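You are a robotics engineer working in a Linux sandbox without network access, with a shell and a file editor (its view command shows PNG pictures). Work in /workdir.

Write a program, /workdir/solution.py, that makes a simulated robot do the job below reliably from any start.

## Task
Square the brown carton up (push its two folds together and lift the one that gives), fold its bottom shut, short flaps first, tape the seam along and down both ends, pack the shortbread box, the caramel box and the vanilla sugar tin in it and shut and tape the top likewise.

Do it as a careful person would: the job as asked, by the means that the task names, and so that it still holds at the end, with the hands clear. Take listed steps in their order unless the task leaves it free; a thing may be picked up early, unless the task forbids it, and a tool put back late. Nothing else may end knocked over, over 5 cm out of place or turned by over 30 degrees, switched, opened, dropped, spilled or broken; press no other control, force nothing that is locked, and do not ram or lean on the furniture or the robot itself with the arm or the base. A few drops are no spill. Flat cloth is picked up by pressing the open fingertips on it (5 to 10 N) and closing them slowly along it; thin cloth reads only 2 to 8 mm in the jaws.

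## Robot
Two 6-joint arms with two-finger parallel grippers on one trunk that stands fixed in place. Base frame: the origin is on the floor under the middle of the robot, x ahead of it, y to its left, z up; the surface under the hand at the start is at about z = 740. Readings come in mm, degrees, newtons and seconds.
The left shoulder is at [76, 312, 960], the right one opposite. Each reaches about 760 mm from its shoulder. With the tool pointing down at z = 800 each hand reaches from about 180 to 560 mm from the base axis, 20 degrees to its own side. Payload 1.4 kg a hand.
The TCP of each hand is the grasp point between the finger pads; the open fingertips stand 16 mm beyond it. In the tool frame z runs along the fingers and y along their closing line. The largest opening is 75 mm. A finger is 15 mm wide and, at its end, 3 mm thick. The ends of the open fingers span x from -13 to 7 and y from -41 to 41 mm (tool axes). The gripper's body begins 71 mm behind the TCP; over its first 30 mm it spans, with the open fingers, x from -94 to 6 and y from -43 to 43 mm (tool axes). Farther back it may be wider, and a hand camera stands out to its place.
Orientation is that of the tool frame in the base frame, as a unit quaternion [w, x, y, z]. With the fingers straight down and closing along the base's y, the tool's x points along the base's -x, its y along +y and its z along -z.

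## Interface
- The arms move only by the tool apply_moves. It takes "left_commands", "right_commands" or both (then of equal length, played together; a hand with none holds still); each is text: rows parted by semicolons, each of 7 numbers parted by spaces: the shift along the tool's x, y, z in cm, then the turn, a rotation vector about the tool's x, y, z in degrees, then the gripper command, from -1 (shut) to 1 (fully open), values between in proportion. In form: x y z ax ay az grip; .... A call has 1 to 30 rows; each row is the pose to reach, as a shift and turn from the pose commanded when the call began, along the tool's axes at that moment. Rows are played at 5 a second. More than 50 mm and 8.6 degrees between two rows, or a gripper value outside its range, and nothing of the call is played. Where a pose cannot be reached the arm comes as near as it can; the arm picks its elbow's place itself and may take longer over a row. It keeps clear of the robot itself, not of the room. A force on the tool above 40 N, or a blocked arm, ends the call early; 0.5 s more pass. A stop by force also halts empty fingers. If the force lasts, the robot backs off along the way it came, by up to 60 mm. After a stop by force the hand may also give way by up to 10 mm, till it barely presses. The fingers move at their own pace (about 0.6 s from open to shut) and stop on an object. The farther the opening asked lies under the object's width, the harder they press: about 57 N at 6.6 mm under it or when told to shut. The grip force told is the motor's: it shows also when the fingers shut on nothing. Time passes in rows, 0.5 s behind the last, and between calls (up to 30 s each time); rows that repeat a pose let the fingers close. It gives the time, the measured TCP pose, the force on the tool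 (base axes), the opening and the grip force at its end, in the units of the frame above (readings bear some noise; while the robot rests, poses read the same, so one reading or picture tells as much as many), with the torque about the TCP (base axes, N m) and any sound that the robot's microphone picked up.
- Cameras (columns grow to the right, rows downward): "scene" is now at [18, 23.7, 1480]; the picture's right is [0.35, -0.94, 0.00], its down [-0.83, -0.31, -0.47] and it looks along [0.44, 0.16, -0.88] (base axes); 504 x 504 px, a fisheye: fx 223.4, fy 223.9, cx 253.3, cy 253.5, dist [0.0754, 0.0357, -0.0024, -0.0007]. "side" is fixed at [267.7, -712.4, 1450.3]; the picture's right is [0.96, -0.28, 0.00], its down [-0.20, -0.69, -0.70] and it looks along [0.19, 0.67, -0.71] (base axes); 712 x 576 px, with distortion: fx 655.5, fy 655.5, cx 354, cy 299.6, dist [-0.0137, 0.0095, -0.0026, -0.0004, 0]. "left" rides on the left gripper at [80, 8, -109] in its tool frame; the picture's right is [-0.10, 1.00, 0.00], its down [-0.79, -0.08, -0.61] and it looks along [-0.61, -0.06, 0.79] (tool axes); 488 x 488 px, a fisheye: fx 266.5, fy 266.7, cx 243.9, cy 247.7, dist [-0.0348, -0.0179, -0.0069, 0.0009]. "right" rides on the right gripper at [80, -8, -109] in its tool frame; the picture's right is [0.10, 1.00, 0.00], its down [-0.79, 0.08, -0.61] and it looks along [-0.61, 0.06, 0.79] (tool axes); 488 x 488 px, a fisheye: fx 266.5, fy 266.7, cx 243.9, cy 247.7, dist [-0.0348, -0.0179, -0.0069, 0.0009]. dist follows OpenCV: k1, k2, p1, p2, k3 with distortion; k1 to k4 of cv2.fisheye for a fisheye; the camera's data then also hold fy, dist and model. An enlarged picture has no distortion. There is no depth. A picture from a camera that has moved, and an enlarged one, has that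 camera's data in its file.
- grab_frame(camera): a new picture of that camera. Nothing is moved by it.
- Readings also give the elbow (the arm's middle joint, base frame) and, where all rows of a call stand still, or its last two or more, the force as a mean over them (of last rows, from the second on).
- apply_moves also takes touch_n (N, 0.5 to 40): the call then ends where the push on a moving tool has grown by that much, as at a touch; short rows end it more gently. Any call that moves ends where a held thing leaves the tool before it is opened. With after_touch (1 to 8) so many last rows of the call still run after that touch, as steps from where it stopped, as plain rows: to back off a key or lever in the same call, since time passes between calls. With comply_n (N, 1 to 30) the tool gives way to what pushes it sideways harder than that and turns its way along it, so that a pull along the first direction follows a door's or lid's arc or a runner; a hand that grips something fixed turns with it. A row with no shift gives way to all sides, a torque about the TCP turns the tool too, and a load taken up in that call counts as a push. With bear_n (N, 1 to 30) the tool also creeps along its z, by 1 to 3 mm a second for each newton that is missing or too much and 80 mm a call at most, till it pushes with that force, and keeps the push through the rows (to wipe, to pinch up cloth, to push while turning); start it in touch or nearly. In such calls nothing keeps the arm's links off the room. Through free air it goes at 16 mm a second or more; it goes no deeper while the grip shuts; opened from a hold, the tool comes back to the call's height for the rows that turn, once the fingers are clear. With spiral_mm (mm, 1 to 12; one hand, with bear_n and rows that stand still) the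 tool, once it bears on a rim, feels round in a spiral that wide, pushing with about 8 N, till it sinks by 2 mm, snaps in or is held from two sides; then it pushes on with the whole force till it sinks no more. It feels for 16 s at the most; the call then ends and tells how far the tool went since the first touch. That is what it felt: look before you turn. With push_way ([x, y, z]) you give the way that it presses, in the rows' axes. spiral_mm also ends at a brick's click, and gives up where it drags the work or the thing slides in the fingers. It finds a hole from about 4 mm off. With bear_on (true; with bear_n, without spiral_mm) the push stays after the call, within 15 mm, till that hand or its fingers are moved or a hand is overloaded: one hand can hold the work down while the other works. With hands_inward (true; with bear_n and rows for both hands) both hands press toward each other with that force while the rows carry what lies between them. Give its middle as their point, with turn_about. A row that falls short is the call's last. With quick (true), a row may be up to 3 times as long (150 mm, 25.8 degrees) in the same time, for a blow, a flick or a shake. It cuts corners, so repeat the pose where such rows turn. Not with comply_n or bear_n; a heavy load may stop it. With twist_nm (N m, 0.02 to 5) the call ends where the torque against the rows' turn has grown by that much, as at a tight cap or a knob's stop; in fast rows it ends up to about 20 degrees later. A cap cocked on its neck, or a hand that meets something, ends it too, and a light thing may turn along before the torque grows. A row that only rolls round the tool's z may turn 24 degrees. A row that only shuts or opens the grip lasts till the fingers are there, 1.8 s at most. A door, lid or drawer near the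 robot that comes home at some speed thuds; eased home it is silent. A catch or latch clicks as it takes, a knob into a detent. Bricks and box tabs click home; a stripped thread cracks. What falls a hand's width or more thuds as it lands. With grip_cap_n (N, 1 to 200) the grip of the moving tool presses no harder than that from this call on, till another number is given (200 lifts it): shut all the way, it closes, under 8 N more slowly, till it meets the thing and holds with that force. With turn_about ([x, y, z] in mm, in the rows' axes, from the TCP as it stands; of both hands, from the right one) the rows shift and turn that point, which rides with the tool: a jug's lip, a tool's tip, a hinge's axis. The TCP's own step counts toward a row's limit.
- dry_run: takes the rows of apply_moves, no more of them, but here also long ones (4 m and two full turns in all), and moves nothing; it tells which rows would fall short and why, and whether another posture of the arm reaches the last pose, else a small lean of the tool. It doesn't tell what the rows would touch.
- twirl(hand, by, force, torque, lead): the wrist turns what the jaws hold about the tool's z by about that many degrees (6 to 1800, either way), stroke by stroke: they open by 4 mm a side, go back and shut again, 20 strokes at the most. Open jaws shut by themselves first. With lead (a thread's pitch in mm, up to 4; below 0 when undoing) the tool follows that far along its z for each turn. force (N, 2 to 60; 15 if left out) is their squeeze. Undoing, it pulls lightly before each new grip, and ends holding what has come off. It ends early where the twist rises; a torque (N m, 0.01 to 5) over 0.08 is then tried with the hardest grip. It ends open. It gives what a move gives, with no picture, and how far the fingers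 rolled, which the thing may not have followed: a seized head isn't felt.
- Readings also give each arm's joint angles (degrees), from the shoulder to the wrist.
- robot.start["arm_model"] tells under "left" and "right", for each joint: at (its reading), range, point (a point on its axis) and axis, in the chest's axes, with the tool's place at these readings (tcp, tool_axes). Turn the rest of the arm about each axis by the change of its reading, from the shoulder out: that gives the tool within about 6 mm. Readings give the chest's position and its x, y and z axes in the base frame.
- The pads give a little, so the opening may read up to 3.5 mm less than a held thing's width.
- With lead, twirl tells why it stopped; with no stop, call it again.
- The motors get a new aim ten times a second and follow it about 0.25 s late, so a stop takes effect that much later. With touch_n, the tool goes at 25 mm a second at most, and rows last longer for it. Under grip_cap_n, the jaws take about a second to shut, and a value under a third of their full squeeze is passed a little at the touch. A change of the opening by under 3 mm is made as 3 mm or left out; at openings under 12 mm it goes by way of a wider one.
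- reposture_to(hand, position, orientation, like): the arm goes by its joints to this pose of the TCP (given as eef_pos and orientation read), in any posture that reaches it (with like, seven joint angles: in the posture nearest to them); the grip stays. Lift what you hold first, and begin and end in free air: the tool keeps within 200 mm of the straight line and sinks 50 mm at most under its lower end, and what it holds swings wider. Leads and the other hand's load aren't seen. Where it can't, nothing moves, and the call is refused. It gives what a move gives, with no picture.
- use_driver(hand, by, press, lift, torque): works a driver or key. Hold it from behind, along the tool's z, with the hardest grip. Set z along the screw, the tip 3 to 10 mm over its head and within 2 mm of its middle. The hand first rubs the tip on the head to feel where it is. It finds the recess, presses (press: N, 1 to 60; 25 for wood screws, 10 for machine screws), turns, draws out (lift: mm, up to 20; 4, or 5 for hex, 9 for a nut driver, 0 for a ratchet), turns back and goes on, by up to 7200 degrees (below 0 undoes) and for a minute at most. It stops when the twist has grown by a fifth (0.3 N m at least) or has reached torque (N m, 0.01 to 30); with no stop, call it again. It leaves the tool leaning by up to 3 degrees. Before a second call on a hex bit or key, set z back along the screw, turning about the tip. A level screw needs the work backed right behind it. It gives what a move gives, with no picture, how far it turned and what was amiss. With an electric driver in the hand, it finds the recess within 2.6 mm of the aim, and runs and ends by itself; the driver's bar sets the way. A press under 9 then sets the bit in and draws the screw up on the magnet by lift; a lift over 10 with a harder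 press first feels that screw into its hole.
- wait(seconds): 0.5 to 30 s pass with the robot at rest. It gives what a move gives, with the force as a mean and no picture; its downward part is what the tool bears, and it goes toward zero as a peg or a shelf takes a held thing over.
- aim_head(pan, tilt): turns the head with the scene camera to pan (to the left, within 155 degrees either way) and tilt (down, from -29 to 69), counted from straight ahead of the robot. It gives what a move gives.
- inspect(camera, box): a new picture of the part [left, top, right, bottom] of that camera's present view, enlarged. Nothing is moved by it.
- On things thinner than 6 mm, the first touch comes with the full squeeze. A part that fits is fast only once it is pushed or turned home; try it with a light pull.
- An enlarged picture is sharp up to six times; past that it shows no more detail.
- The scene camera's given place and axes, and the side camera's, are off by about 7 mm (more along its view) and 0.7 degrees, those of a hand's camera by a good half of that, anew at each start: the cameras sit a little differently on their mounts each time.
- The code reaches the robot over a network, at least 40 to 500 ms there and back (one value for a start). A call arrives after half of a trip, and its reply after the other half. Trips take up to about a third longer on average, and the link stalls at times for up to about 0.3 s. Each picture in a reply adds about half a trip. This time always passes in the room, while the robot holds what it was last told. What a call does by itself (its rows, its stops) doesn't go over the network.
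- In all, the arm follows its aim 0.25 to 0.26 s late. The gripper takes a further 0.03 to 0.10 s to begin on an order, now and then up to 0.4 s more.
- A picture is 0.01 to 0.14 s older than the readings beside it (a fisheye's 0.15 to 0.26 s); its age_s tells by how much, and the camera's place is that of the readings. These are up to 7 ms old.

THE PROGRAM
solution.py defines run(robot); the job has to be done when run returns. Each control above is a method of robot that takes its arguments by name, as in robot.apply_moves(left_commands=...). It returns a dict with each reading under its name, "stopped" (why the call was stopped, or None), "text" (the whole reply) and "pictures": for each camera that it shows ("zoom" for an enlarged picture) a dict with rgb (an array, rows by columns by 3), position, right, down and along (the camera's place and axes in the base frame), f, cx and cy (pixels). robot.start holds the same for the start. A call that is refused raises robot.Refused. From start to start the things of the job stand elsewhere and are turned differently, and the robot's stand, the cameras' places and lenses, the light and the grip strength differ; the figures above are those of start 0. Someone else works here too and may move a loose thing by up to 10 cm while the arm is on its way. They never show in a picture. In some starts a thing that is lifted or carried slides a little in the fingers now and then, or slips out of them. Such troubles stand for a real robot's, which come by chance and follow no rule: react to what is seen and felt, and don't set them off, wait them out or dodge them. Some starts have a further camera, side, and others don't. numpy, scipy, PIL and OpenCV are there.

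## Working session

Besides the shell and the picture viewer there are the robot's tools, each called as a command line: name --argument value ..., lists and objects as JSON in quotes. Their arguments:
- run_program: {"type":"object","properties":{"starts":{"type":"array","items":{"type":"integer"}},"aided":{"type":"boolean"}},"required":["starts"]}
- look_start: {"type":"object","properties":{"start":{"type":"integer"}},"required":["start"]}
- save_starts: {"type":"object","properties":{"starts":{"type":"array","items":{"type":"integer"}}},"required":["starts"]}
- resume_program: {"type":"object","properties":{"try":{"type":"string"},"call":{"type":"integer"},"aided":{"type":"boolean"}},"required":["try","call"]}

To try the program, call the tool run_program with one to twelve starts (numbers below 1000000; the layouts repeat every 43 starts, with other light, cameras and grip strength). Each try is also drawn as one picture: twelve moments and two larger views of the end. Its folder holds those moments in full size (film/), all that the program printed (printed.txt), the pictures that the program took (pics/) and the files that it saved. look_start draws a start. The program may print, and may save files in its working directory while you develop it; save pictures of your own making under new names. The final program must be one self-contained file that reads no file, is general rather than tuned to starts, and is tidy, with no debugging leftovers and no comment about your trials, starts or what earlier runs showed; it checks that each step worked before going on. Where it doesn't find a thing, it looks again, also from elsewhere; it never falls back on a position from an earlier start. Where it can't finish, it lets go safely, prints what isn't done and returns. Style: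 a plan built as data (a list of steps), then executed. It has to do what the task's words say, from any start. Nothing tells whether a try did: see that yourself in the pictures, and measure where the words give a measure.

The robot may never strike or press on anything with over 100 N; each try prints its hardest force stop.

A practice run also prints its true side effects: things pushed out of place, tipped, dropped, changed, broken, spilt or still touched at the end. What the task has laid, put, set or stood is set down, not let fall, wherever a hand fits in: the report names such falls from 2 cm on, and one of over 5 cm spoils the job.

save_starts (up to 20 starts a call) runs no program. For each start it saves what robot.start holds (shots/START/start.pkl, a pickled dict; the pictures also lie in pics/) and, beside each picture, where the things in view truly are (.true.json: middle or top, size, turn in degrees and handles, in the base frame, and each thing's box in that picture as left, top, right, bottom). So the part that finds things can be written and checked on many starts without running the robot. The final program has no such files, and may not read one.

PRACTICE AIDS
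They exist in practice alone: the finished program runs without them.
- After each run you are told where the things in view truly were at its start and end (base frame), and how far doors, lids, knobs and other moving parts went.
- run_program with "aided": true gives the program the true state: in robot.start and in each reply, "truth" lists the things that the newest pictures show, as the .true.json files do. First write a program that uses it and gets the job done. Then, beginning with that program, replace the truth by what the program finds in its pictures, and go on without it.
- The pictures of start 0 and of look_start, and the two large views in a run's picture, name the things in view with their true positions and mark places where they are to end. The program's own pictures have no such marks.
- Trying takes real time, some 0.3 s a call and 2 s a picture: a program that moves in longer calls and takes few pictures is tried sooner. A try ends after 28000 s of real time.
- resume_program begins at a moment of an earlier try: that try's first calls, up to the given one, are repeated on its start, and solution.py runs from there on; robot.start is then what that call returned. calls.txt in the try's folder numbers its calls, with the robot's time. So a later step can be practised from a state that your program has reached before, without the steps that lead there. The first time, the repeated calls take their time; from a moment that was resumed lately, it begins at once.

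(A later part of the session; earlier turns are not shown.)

```bash
cd /workdir/dev; cat strokes.py
```

```text
# ---------------------------------------------------------------- the carton
#
# A standing carton's frame lies in the middle of its walls' upper rim, with x along the seam to the
# robot's left. Its sides count from there: 0 left end, 1 near side, 2 right end, 3 far side.
# A lying carton's frame lies on the table under its middle, with x from its open end away.

HALF = (112.0, 76.5)
WALL, FLAP, CARD = 101.0, 75.0, 3.0
TALL, SHORT = WALL + FLAP + 0.5, WALL + CARD
PINCH_OPENING, PINCH_RADIUS = 64.0, 52.0
FINGERS = np.array([(x, side * y, z) for x, y, z in ((-4, 3, TIP), (7, 3, TIP), (-50, 15, -34), (7, 15, -34))
                    for side in (1, -1)])


def hinge(carton, side):
    """A frame on the middle of a flap's crease: x outward, y along the crease."""
    return (carton * Pose(R=turn(Z, 90 * side))).along(HALF[side % 2], 0, 0)


def on_flap(crease, angle, radius, along=0.0):
    return crease.at(-radius * sin(angle), along, radius * cos(angle))


def flap_panel(side, angle):
    crease, half = hinge(Pose(), side).along(0.5, 0, 1.5 * (side % 2)), HALF[1 - side % 2] - 1.5
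    return crease.at(0, -half, 0), 2 * half * crease.R[:, 1], on_flap(crease, angle, FLAP) - crease.p


def carton_panels(flaps, height, skew=90):
    walls = [(crease.at(1.5, -half, 0), 2 * half * crease.R[:, 1], -height * Z)
             for side in range(4) for crease, half in [(hinge(Pose(), side), HALF[1 - side % 2] + 1.5)]]
    shear = np.array([X, (cos(skew), sin(skew), 0), Z])
    return [np.array(panel) @ shear for panel in walls + [flap_panel(side, angle) for side, angle in enumerate(flaps)]]


def tube_panels(skew, length=TALL + FLAP):
    """The lying, open carton, with its ends' walls raised to an angle."""
    rise = 2 * HALF[1] * vec(0, -cos(skew), sin(skew))
    corners = [vec(-length / 2, y, 3) for y in (HALF[0], -HALF[0])]
    corners += [corners[1] + rise, corners[0] + rise]
    return [(a, b - a, length * X) for a, b in zip(corners, corners[1:] + corners[:1])]


def ground(carton):
    """The frame on the table under a standing carton, with x away from the robot."""
    return flat_pose(*carton.p[:2], TABLE, carton.yaw - 90)


def finger(flat, along, y, z, lean, tilt):
    """Shut fingers beside a lying carton, leaning their tips to its left and forward."""
    return tip_at(flat.at(along, y, z), flat.R @ turn(Y, -tilt) @ turn(X, lean) @ DOWN)


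def drag_strokes(flat, goal, along, tilt):
    """Slides the flat carton under a fingertip of each hand."""
    way = unit(goal.p - flat.p)
    return {hand: [Key(finger(frame, along, 110 * s - 75, z, -20 * s, tilt), push * (0.7 * pull * way - Z))
                   for frame, z, push, pull in ((flat, 60, 0, 0), (flat, 15, 0, 0), (flat, 3, 4, 0), (goal, 3, 4, 1),
                                                (goal, 3, 2, 0), (goal, 60, 0, 0))] for hand, s in SIGN.items()}


def beside_fold(flat, hand, gap, z, along, tilt):
    return finger(flat, along, *((HALF[0] + gap, z, -22) if hand == "left" else (-265 - gap, z, 0)), tilt)


def squeeze_keys(flat, along, tilt, push, angle, lean=0):
    """A fingertip against each fold of the carton, when its right wall has risen to an angle."""
    y, z = -112 - 152 * cos(angle), (152 - angle / 4) * sin(angle)
    return {"left": Key(finger(flat, along, 111 + angle / 20, 0, -22 - angle / 12, tilt),
                        -push * flat.R[:, 1] - (3 + push / 6) * Z),
            "right": Key(finger(flat, along, y, z, lean, tilt), push * flat.R[:, 1] - max(0, 2 - angle) * Z)}


def squeeze_strokes(flat, along, tilt):
    """Pushes the flat carton's folds together and follows the right one up."""
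    rows = [squeeze_keys(flat, along, tilt, *row) for row in (
        (3, 0), (9, 1), (16, 4), (4, 45), (3, 60, -3), (3, 75, -6), (2, 85, -9), (2, 95, -10))]
    rows += [{"left": finger(flat, along, 118, 4, -30, tilt), "right": finger(flat, along, y, z, 0, tilt)}
             for y, z in ((-170, 135), (-205, 132), (-250, 150))]
    return {hand: [beside_fold(flat, hand, -25, 60, along, tilt)] + [row[hand] for row in rows] for hand in HANDS}


def overturn_strokes(tube, skew, shift, along, tilt):
    """Raises the leaning walls by their crest and tips them over so far that they spring back to square.

    The left hand keeps the carton from sliding until the crest can be pressed down.
    """
    def crest(angle, slid, out=0.0, push=0.0, pin=0.0):
        point = tube.at(along, -112 - slid - 150 * cos(angle), 4 + 150 * sin(angle))
        R = tube.R @ turn(Y, -tilt) @ turn(X, np.interp(angle, (50, 95), (0, -42))) @ DOWN
        force = tube.R @ (push * vec(0, sin(angle), cos(angle)) + pin * vec(0, cos(angle), -sin(angle)))
        return Key(Pose(point - R @ vec(0, 7 + out, -14), R), force, point)

    def foot(y, z, lean=-30, push=0.0):
        return Key(finger(tube, along, y, z, lean, tilt), -push * tube.R[:, 1])

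    left = [foot(135, 50), foot(124, 10), foot(117, 6)]
    right = [Key(crest(skew, 0, 25).pose.moved(50 * Z)), crest(skew, 0, 25), crest(skew, 0, 5)]
    for angle, share, push, pin in ((50, 0.1, 1.5, 0), (70, 0.5, 2.5, 0), (88, 1, 3, 1), (100, 1, 3, 7)):
        if angle > skew + 5 or pin > 1:
            left.append(foot(111 - share * shift, 7, min(-30, -0.45 * angle), push / sin(angle) + 0.5))
            right.append(crest(angle, share * shift, 0, push, pin))
    over = [crest(angle, shift, out, push, pin) for angle, out, push, pin in (
        (112, 0, 2.5, 6), (128, 0, 3, 4), (115, 0, 1, 0), (100, 0, 0, 0), (88, 0, 0, 0), (85, 40, 0, 0))]
    return {"left": left, "right": right}, foot(135 - shift, 90, -45), over


def laid(height):
    """A standing carton's frame in that of the same carton lying on its near side."""
    return Pose(((FLAP - height) / 2, 0, HALF[1] + 1.5), aim(-X, Y))


def tipped(carton, height, angle):
    """A standing carton tipped about the lower edge of its near side."""
    return carton.turned(carton.R[:, 0], -angle, carton.at(0, HALF[1] + 1.5, -height))


def raising(lying, goal, height, bend, sag):
    """From lying to standing at a goal: rows of the carton's pose, the pinched flap's outward bend and the push down on it.

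    The carton hangs with its foot nearly under the fingers; it is carried so, set down and then turned about its foot.
    To spare the wrist, the flap is bent outward at the start and may sag inward at the end.
    """
    risen, top = tipped(lying * laid(height), height, -90), math.degrees(math.atan2(height + PINCH_RADIUS, 2 * HALF[1]))
    return [(tipped(risen.blend(goal, share), height, 90 - angle).moved(lift * Z), flap, push)
            for angle, share, lift, flap, push in (
                (0, 0, 0, bend, 0), (top / 2, 0, 2, max(12, bend - 24), 0), (top - 11, 1, 18, 24, 0), (top - 10, 1, 5, 24, 1),
                (top + 6, 1, 7, 14, 2.5), (top / 2 + 47, 1, 6, 6 - sag / 2, 2), (90, 1, 1, -sag, 2))]


def flap_grip(carton, side, facing, roll, along, bend=0.0, flap=None):
    """The tool pinching a flap: facing one way along the crease, leaning along it by roll, and bent outward.

    The flap is bent as far as the tool, unless an angle is given for it.
    """
    point = on_flap(hinge(carton, side), -(bend if flap is None else flap), PINCH_RADIUS, along)
    return Pose(point, hinge(carton, side).R @ turn(Y, bend) @ turn(X, roll) @ aim(-Z, facing * Y))


def pinch_stroke(path, side, grip):
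    """Comes on to a flap, pinches it and carries the carton along a path."""
    (start, bend, _), balls = path[0], hand_balls(PINCH_OPENING)[:14]
    reaching = flap_grip(start, side, *grip, bend, 0)
    centres = hinge(start, side).local(reaching.at(balls[:, :3]))
    depth = FLAP - np.min((centres[:, 2] - balls[:, 3])[(centres[:, 0] < 0) & (np.abs(centres[:, 1]) < HALF[0] + 10)])
    outside = reaching.moved((depth + 16) * start.R[:, 2])
    keys = [Key(flap_grip(pose, side, *grip, flap), -push * Z) for pose, flap, push in path]
    return [outside.moved(60 * (1 - start.R[2, 2]) * Z), outside, reaching, *keys,
            keys[-1].pose.moved(50 * Z - 22 * keys[-1].pose.R[:, 2])]


def pull_stroke(carton, goal, side, grip):
    """Pinches an upright flap and slides the standing carton to a goal."""
    return pinch_stroke([(carton, 0, 0), (goal, 0, 0), (goal, 0, 2)], side, grip)


def tow_stroke(carton, goal, spot, push, heading, tilt):
    """Presses on a spot of the carton's top and takes it along to a goal."""
    way = unit(goal.at(*spot, 0) - carton.at(*spot, 0))
    return [Key(finger(pose.along(*spot, 0).turned(Z, heading - 90), 0, 0, z, 0, tilt), share * push * (0.25 * pull * way - Z))
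            for pose, z, share, pull in ((carton, 80, 0, 0), (carton, 35, 0, 0), (carton, 5, 1, 0), (goal, 5, 1, 1))]


def rolling(start, goal, follow):
    """The tall carton rolled away from the robot on to its far side: rows of its middle and of how far the hands have turned.

    Start and goal lie on the table under its middle, with x forward.
    The hands follow it up to an angle; then its edge is set down and the table turns it the rest of the way.
    """
    def posed(angle, share, lift):
        forward = up * (sin(angle) - 1) - ahead * cos(angle)
        middle = share * forward * X + (ahead * sin(angle) + up * cos(angle) + lift) * Z
        return start.blend(goal, share) * Pose(middle, turn(Y, angle)), min(angle, follow)

    ahead, up, last = HALF[1] + 1.5, TALL / 2, min(follow, 80)
    return [posed(*row) for row in ((0, 0, 0), (8, 0, 10), (last / 2, 0.45, 14), (last, 1, 12), (last, 1, 0),
                                    (45 + last / 2, 1, -2), (90, 1, -4))]


def clamp_stroke(hand, path, roll, lean, tilt):
    """One hand's part in clamping the carton's ends between the fingertips and taking it along a path."""
    s = SIGN[hand]

    def key(row, gap, push, lift=0.0):
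        pose, turned = row
        seam = pose.R[:, 1]
        R = np.column_stack([cross(seam, Z), seam, Z]) @ turn(Y, turned - tilt) @ turn(X, -s * lean) @ turn(Z, s * roll)
        return Key(tip_at(pose.at(12, s * (HALF[0] + 4 + gap), 18) + lift * Z, R @ DOWN), -s * push * seam)

    return [key(path[0], 40, 0, 40), key(path[0], 14, 0), key(path[0], 0, 2), *(key(row, 0, 7) for row in path),
            key(path[-1], 3, 0, 4), key(path[-1], 35, 0, 25)]


def fold_stroke(carton, side, first, roll, tilt, slope):
    """Folds a flap from an angle by pressing down, first on its rim with a slope of the shut fingers, then with their tips.

    The hand is rolled about itself and tilted along the crease; it leans inward as far as the slope asks.
    A short flap is bent past level; over a long one the hand rises to clear the other.
    """
    crease, long = hinge(carton, side), side % 2
    R = turn(X, tilt) @ turn(Z, roll) @ aim(-Z, X)
    slopes = np.radians(np.arange(120))
    reach = -FINGERS @ R.T @ np.array([np.sin(slopes), 0 * slopes, np.cos(slopes)])
    own = np.argmax(reach[4:].max(0) >= reach[:4].max(0))
    end, root = FINGERS[reach[:4, own].argmax()], FINGERS[4 + reach[4:, own].argmax()]
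    R = turn(Y, slope - own) @ R
    flank = end + 22 * (root - end) / np.linalg.norm((R @ (root - end))[::2])
    along = np.clip(R[1] @ (end - vec(-25, 0, -60)), -45, 45)
    angles = [first - 5, first - 5, first, max(first + 5, 14), max(first + 8, 38), 90 - slope]
    if long:
        rows = zip(angles + [76, 84, 90, 93], (0, 0, 16, 16, 14, 12, 12, 13, 13, 15), [25, -2] + [0] * 8, [0] * 6 + [10, 20, 24, 24])
    else:
        rows = zip(angles + [82, 92, 108, 124], (0, 0, 12, 12, 7, 6, 6, 6, 7, 7), [25, -2] + [0] * 8, [0] * 10)
    keys = []
    for angle, push, lift, rise in rows:
        axes = turn(Y, rise) @ R
        if angle <= 90 - slope:
            touching, radius = flank, FLAP
        else:
            touching, radius = min(FINGERS[:4], key=lambda corner: axes @ corner @ vec(cos(angle), 0, sin(angle))), 53
        point = on_flap(crease, angle, radius, along + R[1] @ (touching - end)) + (lift + CARD * long) * Z
        keys.append(Key(Pose(point - crease.R @ axes @ touching, crease.R @ axes), -push * Z, point))
    return keys


def crimp_stroke(carton, side, facing, tilt, along):
    """Presses a half-folded short flap into the carton with one fingertip, while the other comes down outside the wall."""
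    crease = hinge(carton, side)
    R = crease.R @ turn(X, -facing * tilt) @ aim(-Z, facing * Y)
    return [Key(tip_at(crease.at(-inset, facing * along, up), R), -push * Z)
            for inset, up, push in ((5, 85, 0), (5, 35, 0), (5, 0, 4), (9, -30, 6))]


# ---------------------------------------------------------------- the tape gun
#
# Its frame has x from the handle to the roller and z up as it lies on its side.

GUN_WEIGHT, GUN_CENTRE = 4.3, vec(35, 0, 0)
GUN_BALLS = np.array([(a, -20, 0, 17) for a in range(-140, -10, 25)]
                     + [(39 + 32 * cos(t), 6 + 32 * sin(t), c, 24) for t in range(0, 360, 45) for c in (-8, 8)]
                     + [(a, b, c, 14) for a, b in ((100, -35), (125, -35), (140, -49)) for c in (-16, 16)], float)


def gun_grip(lean, working=True):
    """The tool on the handle, in the gun's frame; for work its camera looks toward the roll."""
    return Pose((-48 if working else -55, -20, 0), turn(Y, -lean) @ aim(-Z, X if working else -X))


def reaching(pose):
    return [pose.along(0, 0, -65), pose]


def gun_balls(grip):
    return [np.column_stack([grip.local(GUN_BALLS[:, :3]), GUN_BALLS[:, 3]])]


def gun_at(carton, along, up, slant):
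    """The gun over the seam's line, with its roller at a place and its handle rising at a slant."""
    R = turn(Y, -slant) @ np.column_stack([-X, Z, Y])
    return carton * Pose(vec(along, 0, up) - R @ GUN_ROLLER, R)


def tape_stroke(carton, grip, places):
    """Keys from rows of the roller's place, the slant and the pushes along the seam and down."""
    return [Key(gun_at(carton, along, up, slant) * grip, carton.R @ vec(forward, 0, -down), carton.at(along, 0, up))
            for along, up, slant, forward, down in places]


def up_the_end(push):
    return (-150, -55, 110, 0, 0), (-123, -55, 110, 0, 0), (-123, -55, 110, push, 0), (-123, -5, 105, push, 0)


def down_the_end(push):
    return (124, -10, 38, 0, 1), (123, -13, 38, -push / 2, 1), (123, -20, 38, -push, 1), (123, -58, 38, -push, 1)


def cutting(slant):
    return (123, -58, 48, -6, 1), (123, -58, slant, -5, 0)


ON_TO_THE_TOP = (-122, 12, 95, 2, 0), (-110, 22, 85, 0, 0), (-98, 19, 80, 0, 1), (-92, 16, 80, 1, 5), (-55, 16, 80, 1, 7)
ALONG_THE_SEAM = (-20, 16, 65, 1, 7), (20, 16, 50, 1, 7), (60, 16, 42, 1, 7), (95, 16, 38, 1, 7)
OVER_THE_EDGE = (110, 16, 38, 1, 5), (117, 14, 38, 1, 3), (123, 6, 38, 0, 2)
OFF_THE_END = (126, -58, 55, 0, 0), (150, -50, 55, 0, 0), (160, 40, 55, 0, 0)
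PIN_OPENING = 42.0


def hold_stroke(carton, pitch, yaw):
    """Presses both long flaps down near the left end, with a fingertip on each."""
    R = carton.R @ turn(Z, yaw) @ turn(Y, 90 - pitch) @ aim(-Z, X)
    return [Key(Pose(carton.at(75, 0, up) - R @ vec(5, 0, TIP), R), -push * Z)
            for up, push in ((75, 0), (45, 0), (25, 8), (8, 15), (4, 18))]


def pin_stroke(carton, roll, lean, heading):
    """Pins the carton to the table with both fingertips, and draws it toward the roller."""
    R = carton.R @ turn(Z, heading) @ turn(Y, lean) @ turn(Z, roll) @ DOWN
    return [Key(tip_at(carton.at(70, -55, up), R), carton.R @ vec(pull, 0, -push))
            for up, push, pull in ((45, 0, 0), (12, 0, 0), (7, 18, 0), (7, 18, 3))]


# ---------------------------------------------------------------- the goods
#
# Their frames lie in their middles, with x along their length.

GRIP_DEPTH = 22.0


def goods_grip(size, ahead, facing, pitch=0, tilt=0, twist=0):
    """The tool on a box's long sides, some way ahead of its middle, with the camera facing one of its ends.

    A tilt or twist across the box is gone once the fingers have shut: the box turns to lie flat between them.
    """
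    return tip_at(vec(facing * ahead, 0, size[2] / 2 - GRIP_DEPTH + abs(tilt) / 7),
                  turn(Z, twist) @ turn(X, tilt) @ turn(Y, pitch) @ aim(-Z, facing * X))


def goods_balls(size, grip):
    centres = np.outer(np.linspace(-1, 1, 5) * (size[0] / 2 - 18), X)
    return np.column_stack([grip.local(centres), np.full(5, math.hypot(*size[1:]) / 2 - 3)])


def lane_stroke(carton, size, lane, facing, lean):
    """Lowers a box lengthwise on to one side of the floor.

    The hand weaves, so that first its heel and then its camera pass the short flaps, and tilts away from the wall.
    """
    end, tilt = 2 * CARD + size[2] - GRIP_DEPTH + 3.5, math.copysign(8, lane)
    keys = [tip_at(carton.at(facing * ahead, share * lane, up - SHORT),
                   carton.R @ turn(X, share * tilt - lean * (up > 150)) @ aim(-Z, facing * X))
            for ahead, share, up in ((12, 0, 202 + size[2] - GRIP_DEPTH), (12, 0, 165), (12, 0, 105), (6, 0.6, 90), (-12, 1, 78),
                                     (-12, 1, 56), (-3, 1, end + 8), (-3, 1, end))]
    return keys + [Key(keys[-1], -3 * Z)]


def top_stroke(carton, size, base, lean):
    """Lays a box crosswise on the others, out of the short flaps' way; the near flap passes between hand and camera."""
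    end = 2 * CARD + base + size[2] - GRIP_DEPTH
    keys = [tip_at(carton.at(0, 24, up - SHORT), carton.R @ turn(X, -lean * (up > 150)) @ aim(-Z, Y))
            for up in (204 + size[2] - GRIP_DEPTH, 165, 125, end + 8, end)]
    return keys + [Key(keys[-1], -3 * Z)]
```

```bash
cd /workdir/dev; cat plan.py
```

```text
# ---------------------------------------------------------------- choosing how and where

AMPLE, ENOUGH = 15.0, 3.0
ARMS_APART = 35.0


def poses_of(keys):
    return [key if isinstance(key, Pose) else key.pose for key in keys]


def lead_for(hand, key):
    """How far the command has to lead the tool for the whole force of a key."""
    return key.pose.gap(aim_of(hand, key, 10 * LEAD))[0]


def arm_in(hand, poses, opening, padding=0.0):
    """The balls that cover an arm in some poses, with a padding around its links."""
    balls = hand_balls(opening)
    centres, radii = arm_balls(hand, [joints_for(hand, pose) for pose in poses], balls)
    return centres, radii + padding * (np.arange(len(radii)) >= len(balls))


class Planner:
    """Picks, among the ways to do a thing, one that the arms reach with room to spare."""

    def __init__(self, bench):
        self.bench = bench

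    def ease(self, hand, keys, opening=0.0, carried=(), beside=None, panels=(), ignore=("carton",)):
        """The least of the joints' margins (degrees) and of the room around the arm, weighted alike.

        The arm is to keep clear of the other hand's key beside it, and all but the fingers' ends of the panels.
        """
        least = AMPLE
        for pose in poses_of(keys):
            least = min(least, margin(hand, pose))
            if least < 0:
                return -50.0
        least = min(least, *(margin(hand, aim_of(hand, key)) + 4 for key in keys))
        postures = [joints_for(hand, pose) for pose in poses_of(keys)]
        arm = arm_balls(hand, postures, np.vstack([hand_balls(opening)[6:], *carried]))
        boxes = [box for name, box in self.bench.boxes.items() if name not in ignore]
        room = [clearance(arm, boxes).min()]
        if beside is not None:
            aims = arm_in(hand, [aim_of(hand, key) for key in keys], opening)
            room += [clearance(arm, (), arm_in(other(hand), [beside.pose], PIN_OPENING, ARMS_APART + 10)).min(),
                     clearance(aims, (), arm_in(other(hand), [aim_of(other(hand), beside)], 25, ARMS_APART)).min()]
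        room += [2 * (panel_distance(arm[0], *panel) - arm[1]).min() for panel in panels]
        return min(least, min(room) / 1.5 + 3)

    def both(self, strokes):
        return min(self.ease(hand, keys) for hand, keys in strokes.items())

    @staticmethod
    def best(options, judge, wanted=AMPLE):
        """The ease of the first option that is as easy as wanted, or else of the easiest, and that option."""
        best = -99.0, None
        for option in options:
            best = max(best, (judge(*option), option), key=lambda pair: pair[0])
            if best[0] >= wanted:
                break
        return best

    def footing(self, frame, half, ignore=("carton",), overhang=10):
        """How far a rectangle on the table stays from the table's edge and from the things on it."""
        rim = frame.at(outline(-vec(*half, 0), 2 * half[0] * X, 2 * half[1] * Y, 15)[:, :3]) * (1, 1, 0) + (TABLE + 5) * Z
        return min(rim[:, 0].min() - self.bench.edge + overhang,
                   *(box_distance(rim, *box).min() for name, box in self.bench.boxes.items() if name not in ignore))

    def folding(self, carton, side, wanted=10):
        """The hand with which to fold a flap, and its roll, tilt and slope; a long flap takes a stiff posture."""
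        def judge(hand, *how):
            keys = fold_stroke(carton, side, -3, *how)[::3]
            ease = self.ease(hand, keys, panels=panels)
            return min(ease, AMPLE + (0.9 * LEAD - lead_for(hand, keys[1])) / 2) if ease > 0 and side % 2 else ease

        options = product(HANDS, range(-165, 181, 15), range(-45, 46, 15), (22, 17))
        options = sorted(options, key=lambda how: abs(how[1]) / 3 + abs(how[2]) + abs(how[3] - 22))
        panels = placed([flap_panel(k, 0 if k % 2 else 85) for k in range(4) if k % 2 != side % 2], carton)
        return self.best(options, judge, wanted)

    def crimping(self, carton, side, wanted=10):
        """The hand with which to pinch a short flap toward its wall, and which way it faces, its tilt and its place."""
        def judge(hand, *how):
            return self.ease(hand, crimp_stroke(carton, side, *how), 40, panels=panels)

        panels = placed([flap_panel(k, -3) for k in (1, 3)], carton)
        options = [(hand, facing, tilt, along) for tilt in (10, 20, 0, 30) for hand in HANDS[::-1] for facing in (1, -1)
                   for along in (15, 30, 0)]
        return self.best(options, judge, wanted)

    def taping(self, carton, wanted=AMPLE, leans=(15, 25, 5, 35)):
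        """The ease of the whole run with the gun, the lean of the grip on it, and how the left hand holds and pins."""
        def running(grip, places, beside=None):
            return self.ease("right", tape_stroke(carton, grip, places), 22, gun_balls(grip), beside, ignore=both)

        def helping(grip, places, stroke):
            ease = self.ease("left", stroke[:1] + stroke[-1:], PIN_OPENING, ignore=both)
            return ease if ease < 0 else min(ease, running(grip, places, stroke[-1]))

        def judge(lean):
            grip, first, last = gun_grip(lean), up_the_end(5)[::2] + ON_TO_THE_TOP[::2], down_the_end(7) + cutting(57)[1:]
            least = running(grip, first + ALONG_THE_SEAM + last + OFF_THE_END)
            if least < 0:
                return least
            held, hold = self.best(product((60, 70, 50), (0, -20, 20)),
                                   lambda *how: helping(grip, first[::4], hold_stroke(carton, *how)), wanted)
            pinned, pin = self.best(product((0, 180), (60, 72), (-55, -40, -70)),
                                    lambda *how: helping(grip, last, pin_stroke(carton, *how)), wanted)
            hows[lean] = lean, hold, pin
            return min(least, held, pinned)

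        both, hows = ("carton", "gun"), {}
        ease, (lean,) = self.best(zip(leans), judge, wanted)
        return ease, hows.get(lean)

    def handling(self, poses, grip):
        """How easily the gun is taken by a grip, or laid down, at some poses."""
        return self.ease("right", [key for pose in poses for key in reaching(pose * grip)], 55, ignore=["gun"])

    def gun_moving(self, gun, goal):
        """The grip by which the gun is best moved from one pose to another."""
        grips = [(gun_grip(lean, working),) for working in (False, True) for lean in (15, 0, 30, -15)]
        return self.best(grips, lambda grip: self.handling((gun, goal), grip), 10)

    def parking(self, gun, grip):
        """A pose for the gun, near the one it has, in which the hand reaches a grip."""
        def judge(place):
            room = min(self.footing(place.along(x, y, 0), half, ("gun", "gun board"), 150)
                       for x, y, half in ((-70, -18, (80, 25)), (75, 0, (85, 65))))
            ease = min(self.handling([place], grip), room / 2)
            return min(ease, self.gun_moving(gun, place)[0]) if ease > 0 else ease

        places = [gun.turned(Z, yaw, gun.at(GUN_HUB)).moved(vec(x, y, 0))
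                  for yaw in range(-60, 121, 10) for x in (0, -30, 30, -60) for y in (0, -20, 20)]
        return self.best(zip(sorted(places, key=lambda place: np.dot(gun.gap(place), (0.2, 1)))), judge, 10)

    def sealing(self, carton, sides=range(4), wanted=10):
        """The ease of folding some flaps and of taping, at one place."""
        least = self.taping(carton, wanted)[0]
        for side in sides:
            least = min(least, self.folding(carton, side, wanted)[0]) if least > ENOUGH else least
        return least

    def sealing_place(self, height):
        """A free place where all flaps can be folded and taped."""
        usual = flat_pose(450, -150, TABLE + height, 130)
        places = [usual.moved(vec(x, y, 0)).turned(Z, yaw) for x in range(-105, 40, 15) for y in range(-120, 41, 20)
                  for yaw in (-15, -12, -8, -4, 0, 2)]
        places = [(place, self.footing(place, vec(*HALF) + 2))
                  for place in sorted(places, key=lambda place: np.dot(usual.gap(place), (1, 3)))]
        ease, (place, _) = self.best([(place, room) for place, room in places if room > 10][:80],
                                     lambda place, room: min(self.sealing(place), room / 2), 10)
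        if ease < 0:
            raise Trouble("there is no place to seal the carton at")
        return place

    def elbow_room(self, flat, along):
        """The room around the flat carton, and for a finger beside each of its folds."""
        left, right = (self.footing(flat.along(along, y, 0), (25, 2)) for y in (112, -265))
        return min(left - 8, right - 6, self.footing(flat.along(0, -75, 0), (126, 186), overhang=35) + 3)

    def squeezing(self, flat):
        """How easily the flat carton is squeezed where it lies, and where and with what tilt the fingers do it."""
        def judge(*how):
            hardest = [arm_in(hand, [aim_of(hand, key, SIDEWAYS_LEAD)], 0) for hand, key in squeeze_keys(flat, *how, 25, 6).items()]
            room = min((box_distance(centres, *STAND) - radii).min() for centres, radii in hardest)
            return min(self.elbow_room(flat, how[0]), self.both(squeeze_strokes(flat, *how)), room / 2 + 5)

        return self.best(((along, tilt) for tilt in (8, 0, 14) for along in (0, -25, 25)), judge, 10)

    def flat_place(self, flat):
        """Where to slide the flat carton, so that it can be squeezed and later be raised by its near end."""
        def room(place):
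            return min((place.at(0, -60, 0)[0] - 365) / 5, self.elbow_room(place, 0), 9)

        def judge(place):
            return min(room(place), self.squeezing(place)[0])

        places = [flat.moved(vec(x, y, 0)).turned(Z, yaw, flat.at(x, y - 75, 0))
                  for x in range(-60, 101, 20) for y in range(-48, 49, 6) for yaw in (0, -8, 8)]
        places.sort(key=lambda place: np.dot(flat.gap(place), (1, 4)) - 30 * room(place))
        ease, (place,) = self.best(zip(places[:40]), judge, room(places[0]) - 1)
        return flat if judge(flat) > min(ease - 3, ENOUGH) else place

    def overturning(self, tube, skew):
        """How far to slide the leaning carton while tipping it over, and where and with what tilt the fingers do it."""
        def judge(shift, *how):
            strokes, away, over = overturn_strokes(tube, skew, shift, *how)
            room = self.footing(tube.along(0, 22 - shift, 0), (126, HALF[0] + 22))
            return min(room + 10, self.both(strokes), self.ease("left", [away]), self.ease("right", over))

        shifts = sorted((100, 65, 35, 0), key=lambda shift: abs(tube.p[1] - shift + 160))
        return self.best(product(shifts, (0, -25, 25), (15, 25, 5, 35)), judge, 8)

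    @staticmethod
    def flap_grips(side, bend):
        """The grips on a flap with which the hand stays clear of the carton, before and after it shuts."""
        def room(grip, flap, opening):
            balls = hand_balls(opening)
            centres = flap_grip(Pose(), side, *grip, bend, flap).at(balls[:, :3])
            return min((panel_distance(centres, *panel) - balls[:, 3])[14 * (k == 4 + side and not opening):].min()
                       for k, panel in enumerate(carton_panels([-flap * (k == side) for k in range(4)], TALL)))

        grips = [(facing, roll, -share * roll) for roll in sorted(range(-70, 71, 10), key=abs)
                 for facing in (1, -1) for share in (0.4, 1.0)]
        return [grip for grip in grips if min(room(grip, 0, PINCH_OPENING), room(grip, bend, 0)) > 2]

    def raising(self, lying, height, goal):
        """The place, a goal or one near it, at which to stand the carton up, and the hand and its grip on the upper flap."""
        def keys(place, grip, bend, sag=0):
            return pinch_stroke(raising(lying, place, height, bend, sag), 3, grip)

        def room(place):
            rims = np.vstack([outline(*panel, 25) for panel in carton_panels((0,) * 4, height)])[:, :3]
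            swept = np.vstack([row[0].at(rims) for row in raising(lying, place, height, 0, 0)[2:]])
            return min(box_distance(swept, *box).min() for box in (STAND, self.bench.boxes["leaflet"]))

        def judge(place, hand, grip, bend, sag):
            return min(self.ease(hand, keys(place, grip, bend, sag)[4:], 30), starts[hand, grip, bend]) - sag / 12

        starts = {(hand, grip, bend): self.ease(hand, keys(goal, grip, bend)[:4], PINCH_OPENING) - bend / 15 - abs(grip[2]) / 40
                  for bend in (15, 28, 40, 50) for grip in self.flap_grips(3, bend) for hand in HANDS}
        hows = sorted(starts, key=starts.get, reverse=True)
        hows = hows[:max(12, sum(ease > 4 for ease in starts.values()))]
        places = [flat_pose(x, y, TABLE + height, heading) for x in range(290, 460, 25) for y in range(-280, 30, 35)
                  for heading in (80, 95, 110)]
        places = [place for place in sorted(places, key=lambda place: np.dot(goal.gap(place), (1, 2)))
                  if self.footing(place, vec(*HALF) + 2) > 14 and room(place) > 2]
        return self.best([(goal, *how, sag) for sag in (0, 12) for how in hows] * int(room(goal) > 2)
                         + [(place, *how, sag) for sag in (0, 12) for place in places[:30] for how in hows[:12]], judge, 4)

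    def clamping(self, path, wanted=10):
        """The ease of clamping the carton along a path, and how each hand is turned for it."""
        def judge(hand, *how):
            keys = clamp_stroke(hand, path, *how)
            ease = self.ease(hand, keys[-1:2:-2] + keys[:2])
            for (pose, _), key in ((path[0], keys[3]), (path[-1], keys[-3])) if ease > 0 else ():
                room = box_distance(key.pose.at(balls[:, :3]), pose * path[0][0].inv() * box, half) - balls[:, 3]
                ease = min(ease, room.min() + 6)
            return ease

        (box, half), balls, turned, least, hows = self.bench.boxes["carton"], hand_balls(0)[6:], path[-1][1], AMPLE, {}
        options = list(product((0, 30, 60, -30, 90, -60, 120, -90), (45, 35, 60), range(0, 106, 15)))
        options.sort(key=lambda how: abs(how[2] - turned / 2 - 20) / 2 + abs(how[0]) / 3 + abs(how[1] - 45))
        for hand in HANDS[::-1]:
            ease, hows[hand] = self.best(options, lambda *how: judge(hand, *how), wanted)
            least = min(least, ease)
            if least < 0:
                break
        return least, hows

    def pulling(self, carton, goal, sides):
        """How the carton is best slid by one of its upright flaps: the ease, the hand's opening and its stroke."""
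        strokes = ((hand, pull_stroke(carton, goal, side, grip))
                   for side in sides for hand in HANDS[::-1] for grip in self.flap_grips(side, 0))
        ease, only = self.best(strokes, lambda hand, keys: self.ease(hand, keys, PINCH_OPENING), 7)
        return ease, PINCH_OPENING, dict([only])

    def towing(self, carton, goal, shut):
        """How the carton is best slid by its top: the ease, the hands' opening and their strokes.

        Fingertips near opposite corners also turn it; else one hand presses on its middle, across the seam if that is open.
        """
        def best_stroke(hands, spot, push, headings, opening):
            strokes = ((hand, tow_stroke(carton, goal, spot, push, *how))
                       for how in product(headings, (25, 40, 10, 55, -10)) for hand in hands)
            return self.best(strokes, lambda hand, keys: self.ease(hand, keys, opening), 7)

        for y in (-40, 40) if shut else ():
            (left, one), (right, another) = (best_stroke([hand], (88 * s, y * s), 6, (-30 - 40 * s, -30, -30 - 80 * s), 0)
                                             for hand, s in SIGN.items())
            if min(left, right) > ENOUGH:
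                return min(left, right), 0, dict([one, another])
        ease, only = best_stroke(HANDS[::-1], (0, 0), 10, (0, -25, 25) if shut else (90, -90), PINCH_OPENING)
        return ease, PINCH_OPENING, dict([only])

    def rolling_place(self, carton):
        """A free place near the carton, from which the hands can roll it over."""
        places = [flat_pose(x, y, carton.p[2], yaw) for x in range(360, 460, 20) for y in range(-220, -100, 20) for yaw in (112, 100)]
        places.sort(key=lambda place: np.dot(carton.gap(place), (1, 3)))
        return self.best(zip(places), lambda place: self.footing(place, vec(*HALF) + 2))[1][0]

    def rolling(self, start, goal):
        """The path along which to roll the carton over to a free place, from which it can be stood up at a goal."""
        def judge(place, follow):
            ease = self.clamping(rolling(start, place, follow), 7)[0]
            return min(ease, self.raising(place, SHORT, goal)[0] + 3) if ease > ENOUGH else ease - 20

        usual = flat_pose(420, -170, TABLE, 12)
        places = [usual.moved(vec(x, y, 0)).turned(Z, yaw) for x in range(-75, 60, 25) for y in range(-90, 150, 30)
                  for yaw in (-24, -12, 0, 12)]
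        places = [place for place in sorted(places, key=lambda place: np.dot(usual.gap(place), (1, 3)))
                  if self.footing(place, (TALL / 2, HALF[0] + 2)) > 8]
        return self.best(product(places[:25], (65, 90)), judge, 7)

    def taking(self, hand, name, place, *how):
        """How easily a hand takes one of the goods from a place, or leaves it there."""
        pose = place * goods_grip(2 * self.bench.boxes[name][1], PACKING[name][0], *how)
        return self.ease(hand, [pose, reaching(pose)[0], pose.moved(30 * Z)], 75, ignore=[name])

    def picking(self, hand, name, place):
        """How a hand best takes one of the goods from a place; the right one has to hold it squarely."""
        hows = [(1,), (-1,)] if hand == "right" else sorted(
            product((1, -1), range(-60, 61, 15), range(-21, 22, 7), (0, -10, 10, -18, 18)),
            key=lambda how: np.dot(np.abs(how[1:]), (1, 2.5, 2.5)))
        return self.best(hows, lambda *how: self.taking(hand, name, place, *how), 12)

    def free_spots(self, name):
        """Places on the bare table between the arms for one of the goods, with room for the fingers."""
        half = self.bench.boxes[name][1]
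        places = [flat_pose(x, y, TABLE + half[2], yaw) for x in range(250, 480, 15) for y in range(-120, 141, 15)
                  for yaw in range(0, 180, 20)]
        places.sort(key=lambda place: math.hypot(place.p[0] - 340, place.p[1]))
        return (place for place in places if self.footing(place, half[:2] + (0, 10), [name], 5) > 10)

    def relaying(self, name, pitch):
        """A place at which the left hand can leave one of the goods for the right one, and which way it faces there."""
        def judge(place, facing):
            ease = self.taking("left", name, place, facing, pitch)
            return min(ease, max(self.picking("right", name, place)[0], ENOUGH)) if ease > 0 else ease

        return self.best(((place, facing) for place in islice(self.free_spots(name), 100) for facing in (1, -1)), judge, 7)

    def packing(self, carton, name):
        """The ease of lowering one of the goods into the carton, and the stroke that does it."""
        size, lane = 2 * self.bench.boxes[name][1], PACKING[name][1]
        strokes = [lane_stroke(carton, size, lane, facing, lean) if lane else top_stroke(carton, size, 40, lean)
                   for lean in (0, 6, 12) for facing in (1, -1)]
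        ease, (stroke,) = self.best(zip(strokes), lambda keys: self.ease("right", keys, size[1], ignore=("carton", name)), 7)
        return ease, stroke

    def filling(self, carton, names):
        """How easily some goods are brought into the carton, were it to stand at a place."""
        boxes, kept = self.bench.boxes, self.bench.boxes["carton"]
        boxes["carton"] = carton.along(0, 0, FLAP - TALL / 2), vec(HALF[0] + 2, HALF[1] + 6, TALL / 2)
        least = min(self.packing(carton, name)[0] for name in names)
        if least > 0:
            least = min(least, self.relaying(names[0], 0)[0])
        boxes["carton"] = kept
        return least

    def packing_place(self, names):
        """A free place for filling the carton, as near as can be to where it will be sealed."""
        sealing = self.sealing_place(SHORT)
        places = [sealing.moved(vec(x, y, 0)).turned(Z, yaw) for x in range(-75, 30, 25) for y in range(-150, 31, 30)
                  for yaw in (0, -15, -30)]
        places = [place for place in sorted(places, key=lambda place: np.dot(sealing.gap(place), (1, 2)))
                  if self.footing(place, vec(*HALF) + 2) > 10]
        return self.best(zip(places), lambda place: self.filling(place, names), 7)[1][0]
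```

```bash
cd /workdir/dev; cat bench.py
```

```text
# ---------------------------------------------------------------- the bench

SURVEY_POSTURES = ((-4, 16, 107, 75, 40, -28), (-12, 5, 135, 25, 36, 48), (17, -26, 146, -3, 41, 58),
                   (20, -17, 149, 7, 90, 78), (54, 22, 107, 48, 144, 19), (45, 38, 75, 65, 113, -9),
                   (54, 51, 49, 62, 95, 40), (56, -26, 98, 78, 99, 16), (31, -1, 123, 19, 129, -31),
                   (67, 11, 118, 48, 114, -94))

SEAM = [(x, CARD) for x in range(-80, 81, 20)]
LEFT_END = [(HALF[0] + 2, z) for z in (-28, -33, -38)]

Form = namedtuple("Form", "pose size skew flaps", defaults=(None,))
Form.__doc__ = "How the carton is: lying, with its length, or standing, with its rim's height and its flaps' angles."


def with_flaps(form, angle, *sides):
    return form._replace(flaps=tuple(angle if side in sides else form.flaps[side] for side in range(4)))


def is_shut(form):
    return bool(form.flaps) and min(form.flaps) >= 90


def panels_of(form):
    return carton_panels(form.flaps, form.size, form.skew) if form.flaps else tube_panels(form.skew, form.size)


def flap_rim(corner, u, v, pitch=6.0):
    return np.vstack([line(corner, corner + v, pitch), line(corner + u, corner + u + v, pitch),
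                      line(corner + v, corner + u + v, pitch)])


def looks_of(form):
    """The carton's edges that show in a picture, and how well they have to match it."""
    panels = panels_of(form)
    if not form.flaps:
        return (FLAT_CARTON, 0.35) if form.skew < 10 else (Shape(panels, plain=True), 0.25)
    if is_shut(form):
        walls = block(vec(*HALF, form.size / 2) + CARD / 2, (0, 0, (CARD - form.size) / 2))
        tape = block((HALF[0] + 2, 24, 25), (0, 0, CARD - 24.5))
        return Shape(walls + tape, Shape(walls).wire, True), 0.17
    lines = [flap_rim(*flap) for flap in panels[4:]]
    for (corner, u, v), angle in zip(panels, form.flaps):
        lines += [line(corner, corner + v), line(corner + v, corner + u + v)] + [line(corner, corner + u)] * (angle > 25)
    return Shape(panels, np.vstack(lines), True), 0.17


class Bench:
    """What is known of the table and the things on it, and the looks that keep it up to date."""

    def __init__(self, rig):
        self.rig, self.boxes = rig, rig.boxes
        self.edge, self.edges, self.gun = None, None, None
        self.forms, self.fallen = [], set()

    @property
    def form(self):
        return self.forms[0]

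    @property
    def carton(self):
        return self.form.pose

    def aside(self, *hands, wide=False):
        """Takes hands out of the head's view."""
        for hand in hands:
            s = SIGN[hand]
            self.rig.travel(hand, Pose((200, 560 * s, 1000), turn(Z, 60 * s) @ DOWN) if wide
                            else Pose((290, 390 * s, 1000), DOWN))

    def calibrate(self):
        """Finds, from pictures of the table by all cameras, how the arms and cameras differ from their readings."""
        rig = self.rig
        rig.adopt(rig.bias, Pose())
        self.boxes.update(low=(Pose((450, 0, 780)), vec(300, 700, 40)), high=(Pose((720, 0, 890)), vec(220, 700, 150)))
        rig.set_jaws(75, *HANDS)
        self.aside(*HANDS, wide=True)
        rig.call("aim_head", pan=0, tilt=58)
        rig.look()
        views = [rig.look(vec(450, y, TABLE), radius) for y, radius in ((-120, 340), (270, 350), (-480, 385))]
        shots = []
        for hand in HANDS:
            for q in SURVEY_POSTURES:
                rig.travel(hand, rig.bias[hand].true(tool_at(hand, q)))
                view = rig.snapshot(hand)
                shots.append((hand, rig.read(hand), view))
            self.aside(hand, wide=True)
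        rig.adopt(*calibrate(views, shots))

    def survey(self):
        """Finds the table's edge, the leaflet, the goods and the gun with their boards, and the flat carton."""
        self.aside(*HANDS, wide=True)
        view = self.rig.look()
        self.edge = table_edge(view)
        score, foot, lean = find_leaflet(Edges(view))
        if score < 0.5:
            raise Trouble("the leaflet was not found")
        sheet = vec(22, LEAFLET_WIDTH / 2, LEAFLET_HEIGHT / 2)
        self.boxes["leaflet"] = (foot * Pose(R=turn(Y, lean))).along(20, 0, sheet[2]), sheet
        middle = [self.find_goods(name) for name in GOODS][1]
        for name, size, load in (("goods board", GOODS_BOARD, middle), ("gun board", GUN_BOARD, self.find_gun(view))):
            guess = flat_pose(*load.p[:2], TABLE + size[2] / 2, load.yaw)
            self.boxes[name] = self.find(name, [(Shape(block(size / 2)[-1:]), 0.4, guess)], 30, 12)[0], size / 2
        self.expect(Form(flat_pose(415, -75, TABLE, -5), TALL + FLAP, 2))
        self.find_carton(140, 35)
        for name in ("low", "high"):
            self.boxes.pop(name, None)

    def find(self, name, candidates, shift, swing, hand=None):
        """The pose and the number of the best of some shapes, each given with the match it needs and a guess.

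        The first look is the head's, or that of a hand over the thing. The next ones go farther afield.
        """
        points = np.vstack([guess.at(shape.wire[:, :3]) for shape, _, guess in candidates])
        middle = (points.min(0) + points.max(0)) / 2
        size = np.linalg.norm(points - middle, axis=1).max()
        for attempt in range(3):
            if attempt:
                self.aside(*HANDS, wide=True)
                shift, swing = max(shift, 125), max(swing, 35)
            if hand and not attempt:
                view = self.rig.glance(hand)
            else:
                view = self.rig.look(middle, size + 0.6 * shift) if attempt < 2 else self.look_over(middle)
            self.edges = Edges(view)
            fits = [fit(self.edges, shape, guess, shift, swing, 5 + shift / 45) for shape, _, guess in candidates]
            spare = [score - needed for (score, _), (_, needed, _) in zip(fits, candidates)]
            if max(spare) > (0 if attempt or hand else 0.03):
                return fits[np.argmax(spare)][1], np.argmax(spare)
        raise Trouble("the %s was not found" % name)

    def look_over(self, point):
        """A picture of a place by the camera of the nearer hand."""
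        hand = "left" if point[1] > 0 else "right"
        out = unit((point - arm_base(hand)) * (1, 1, 0))
        reach = np.clip((point - arm_base(hand)) @ out - 160, 230, 380)
        self.rig.travel(hand, Pose(arm_base(hand) + reach * out + 40 * Z, aim(-Z, -out)))
        view = self.rig.glance(hand)
        self.aside(hand, wide=True)
        return view

    def level_at(self, point, board):
        """The height at which a thing rests: on its board, across the board's edge or on the table."""
        if board not in self.boxes:
            return BOARD_TOP
        frame, half = self.boxes[board]
        return np.interp(np.max(np.abs(frame.local(point)[:2]) - half[:2]), (-10, 30), (BOARD_TOP, TABLE))

    def find_goods(self, name):
        """Finds one of the goods by its colour and edges; one that has fallen may lie on any face."""
        (size, colour), upright = GOODS[name], Pose(R=turn(Y, 90))
        ways = [(size / 2, Pose()), (size[[0, 2, 1]] / 2, Pose()), (size / 2, upright)][:3 if name in self.fallen else 1]
        for attempt in range(3):
            if attempt:
                self.aside(*HANDS, wide=True)
            last = self.boxes[name][0].p if name in self.boxes else vec(500, 200, TABLE)
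            view = self.rig.look() if attempt < 2 else self.look_over(last)
            guess = spot(view, colour, BOARD_TOP + 0.7 * size[2])
            edges = Edges(self.rig.look(guess, 90) if attempt < 2 else view)
            fits = []
            for half, way in ways:
                extent = np.abs(way.R @ half)
                start = flat_pose(*guess[:2], self.level_at(guess, "goods board") + extent[2], 0)
                score, pose = fit(edges, Shape(block(extent)), start, extent[2] - 6, 90, 5)
                fits.append((score * (top_share(edges.view, pose, extent, colour) > 0.2), pose * way, half))
            score, pose, half = max(fits, key=lambda found: found[0])
            print('  goods',name[:5],[round(f[0],2) for f in fits],fm([*pose.p,pose.yaw]),fm([*TRUTH[name]['centre'],TRUTH[name]['yaw']]) if name in TRUTH else '')
            if score > 0.28:
                self.boxes[name] = pose, half
                return pose
        raise Trouble("the %s was not found" % name)

    def refind_goods(self, name, hand):
        """A closer look at one of the goods from a hand over it; the head looks for it if it is gone."""
        pose, half = self.boxes[name]
        level = flat_pose(*pose.p, Pose(R=aim(Z, cross(pose.R[:, 1], Z))).yaw)
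        way, view = level.inv() * pose, self.rig.glance(hand)
        extent = np.abs(way.R @ half)
        score, level = fit(Edges(view), Shape(block(extent)), level, 16, 10, 4)
        print('   refind %.2f top %.2f'%(score,top_share(view, level, extent, GOODS[name][1])), fm([*level.p[:2],level.yaw]), fm([*TRUTH[name]['centre'],TRUTH[name]['yaw']]) if name in TRUTH else '')
        if score < 0.3 or top_share(view, level, extent, GOODS[name][1]) < 0.2:
            raise Trouble("the %s is not where it was" % name)
        self.boxes[name] = level * way, half
        return level * way

    def in_carton(self, name):
        """Whether the right hand, from over the open carton, sees one of the goods in it."""
        inside = self.carton.at(level_grid((-90, 90), (-65, 65), 55 - SHORT, 3))
        s = share(self.rig.glance("right"), inside, GOODS[name][1]); print('   inside %.2f'%s)
        return s > 0.04

    def note_gun(self, pose):
        self.gun, self.boxes["gun"] = pose, (pose, vec(155, 62, 29))
        return pose

    def find_gun(self, view=None, hand=None):
        """The gun, by its colour in a whole picture, or else near where it was."""
        guess, shift, swing = self.gun, 20, 15
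        if view:
            x, y, _ = spot(view, RED, 795)
            guess = flat_pose(x, y, self.level_at(vec(x, y, 0), "gun board") + GUN_LEVEL, 0)
            shift, swing = 120, 180 if "gun" in self.fallen else 40
        return self.note_gun(self.find("tape gun", [(GUN, 0.45, guess)], shift, swing, hand)[0])

    def expect(self, *forms):
        """Notes the forms that the carton may have by now, the likeliest first."""
        corners = np.array([corner + a * u + b * v for corner, u, v in panels_of(forms[0]) for a in (0, 1) for b in (0, 1)])
        low, high = corners.min(0), corners.max(0)
        self.forms, self.boxes["carton"] = forms, (forms[0].pose.along(*(low + high) / 2), (high - low) / 2)

    def find_carton(self, shift=20, swing=10):
        """Finds the carton, and which of the expected forms it has; it is not shut unless it shows its tape."""
        forms = self.forms
        pose, best = self.find("carton", [(*looks_of(form), form.pose) for form in forms], shift, swing)
        self.expect(forms[best]._replace(pose=pose))
        if is_shut(self.form) and not all(map(is_shut, forms)) and not self.shows_tape(SEAM):
            self.expect(*(form for form in forms if not is_shut(form)))
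            return self.find_carton(shift, swing)
        return pose

    def measure_flap(self, side, angles):
        """Finds, in the last picture of the carton, which of some angles a flap has come to rest at."""
        def score(angle):
            panels = panels_of(with_flaps(self.form, angle, side))
            wire = flap_rim(*panels[4 + side], 4)
            wire = wire[unhidden(wire[:, :3], self.carton.local(self.edges.view.pose.p), panels)]
            return self.edges.at(self.carton.at(wire[:, :3]), wire[:, 3:] @ self.carton.R.T, 1.5) if len(wire) else 0.0

        self.expect(with_flaps(self.form, max(angles, key=score), side))
        return self.form.flaps[side]

    def shows_tape(self, places):
        """Whether the last picture of the carton has tape at places on the seam's line: tinted or shiny beside the card."""
        def shades(y):
            points = self.carton.at([[(x, y + dy, z) for dy in (-6, 0, 6)] for x, z in places])
            return np.log(np.median(self.edges.view.sample(points), axis=1) + 10)

        steps = np.array([shades(0) - shades(y) for y in (-50, 50)])
        contrast = np.min(np.ptp(steps, axis=2) + np.maximum(steps.mean(2), 0), axis=0)
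        print('   tape',fm(contrast,2))
        return np.median(contrast) > 0.12
```

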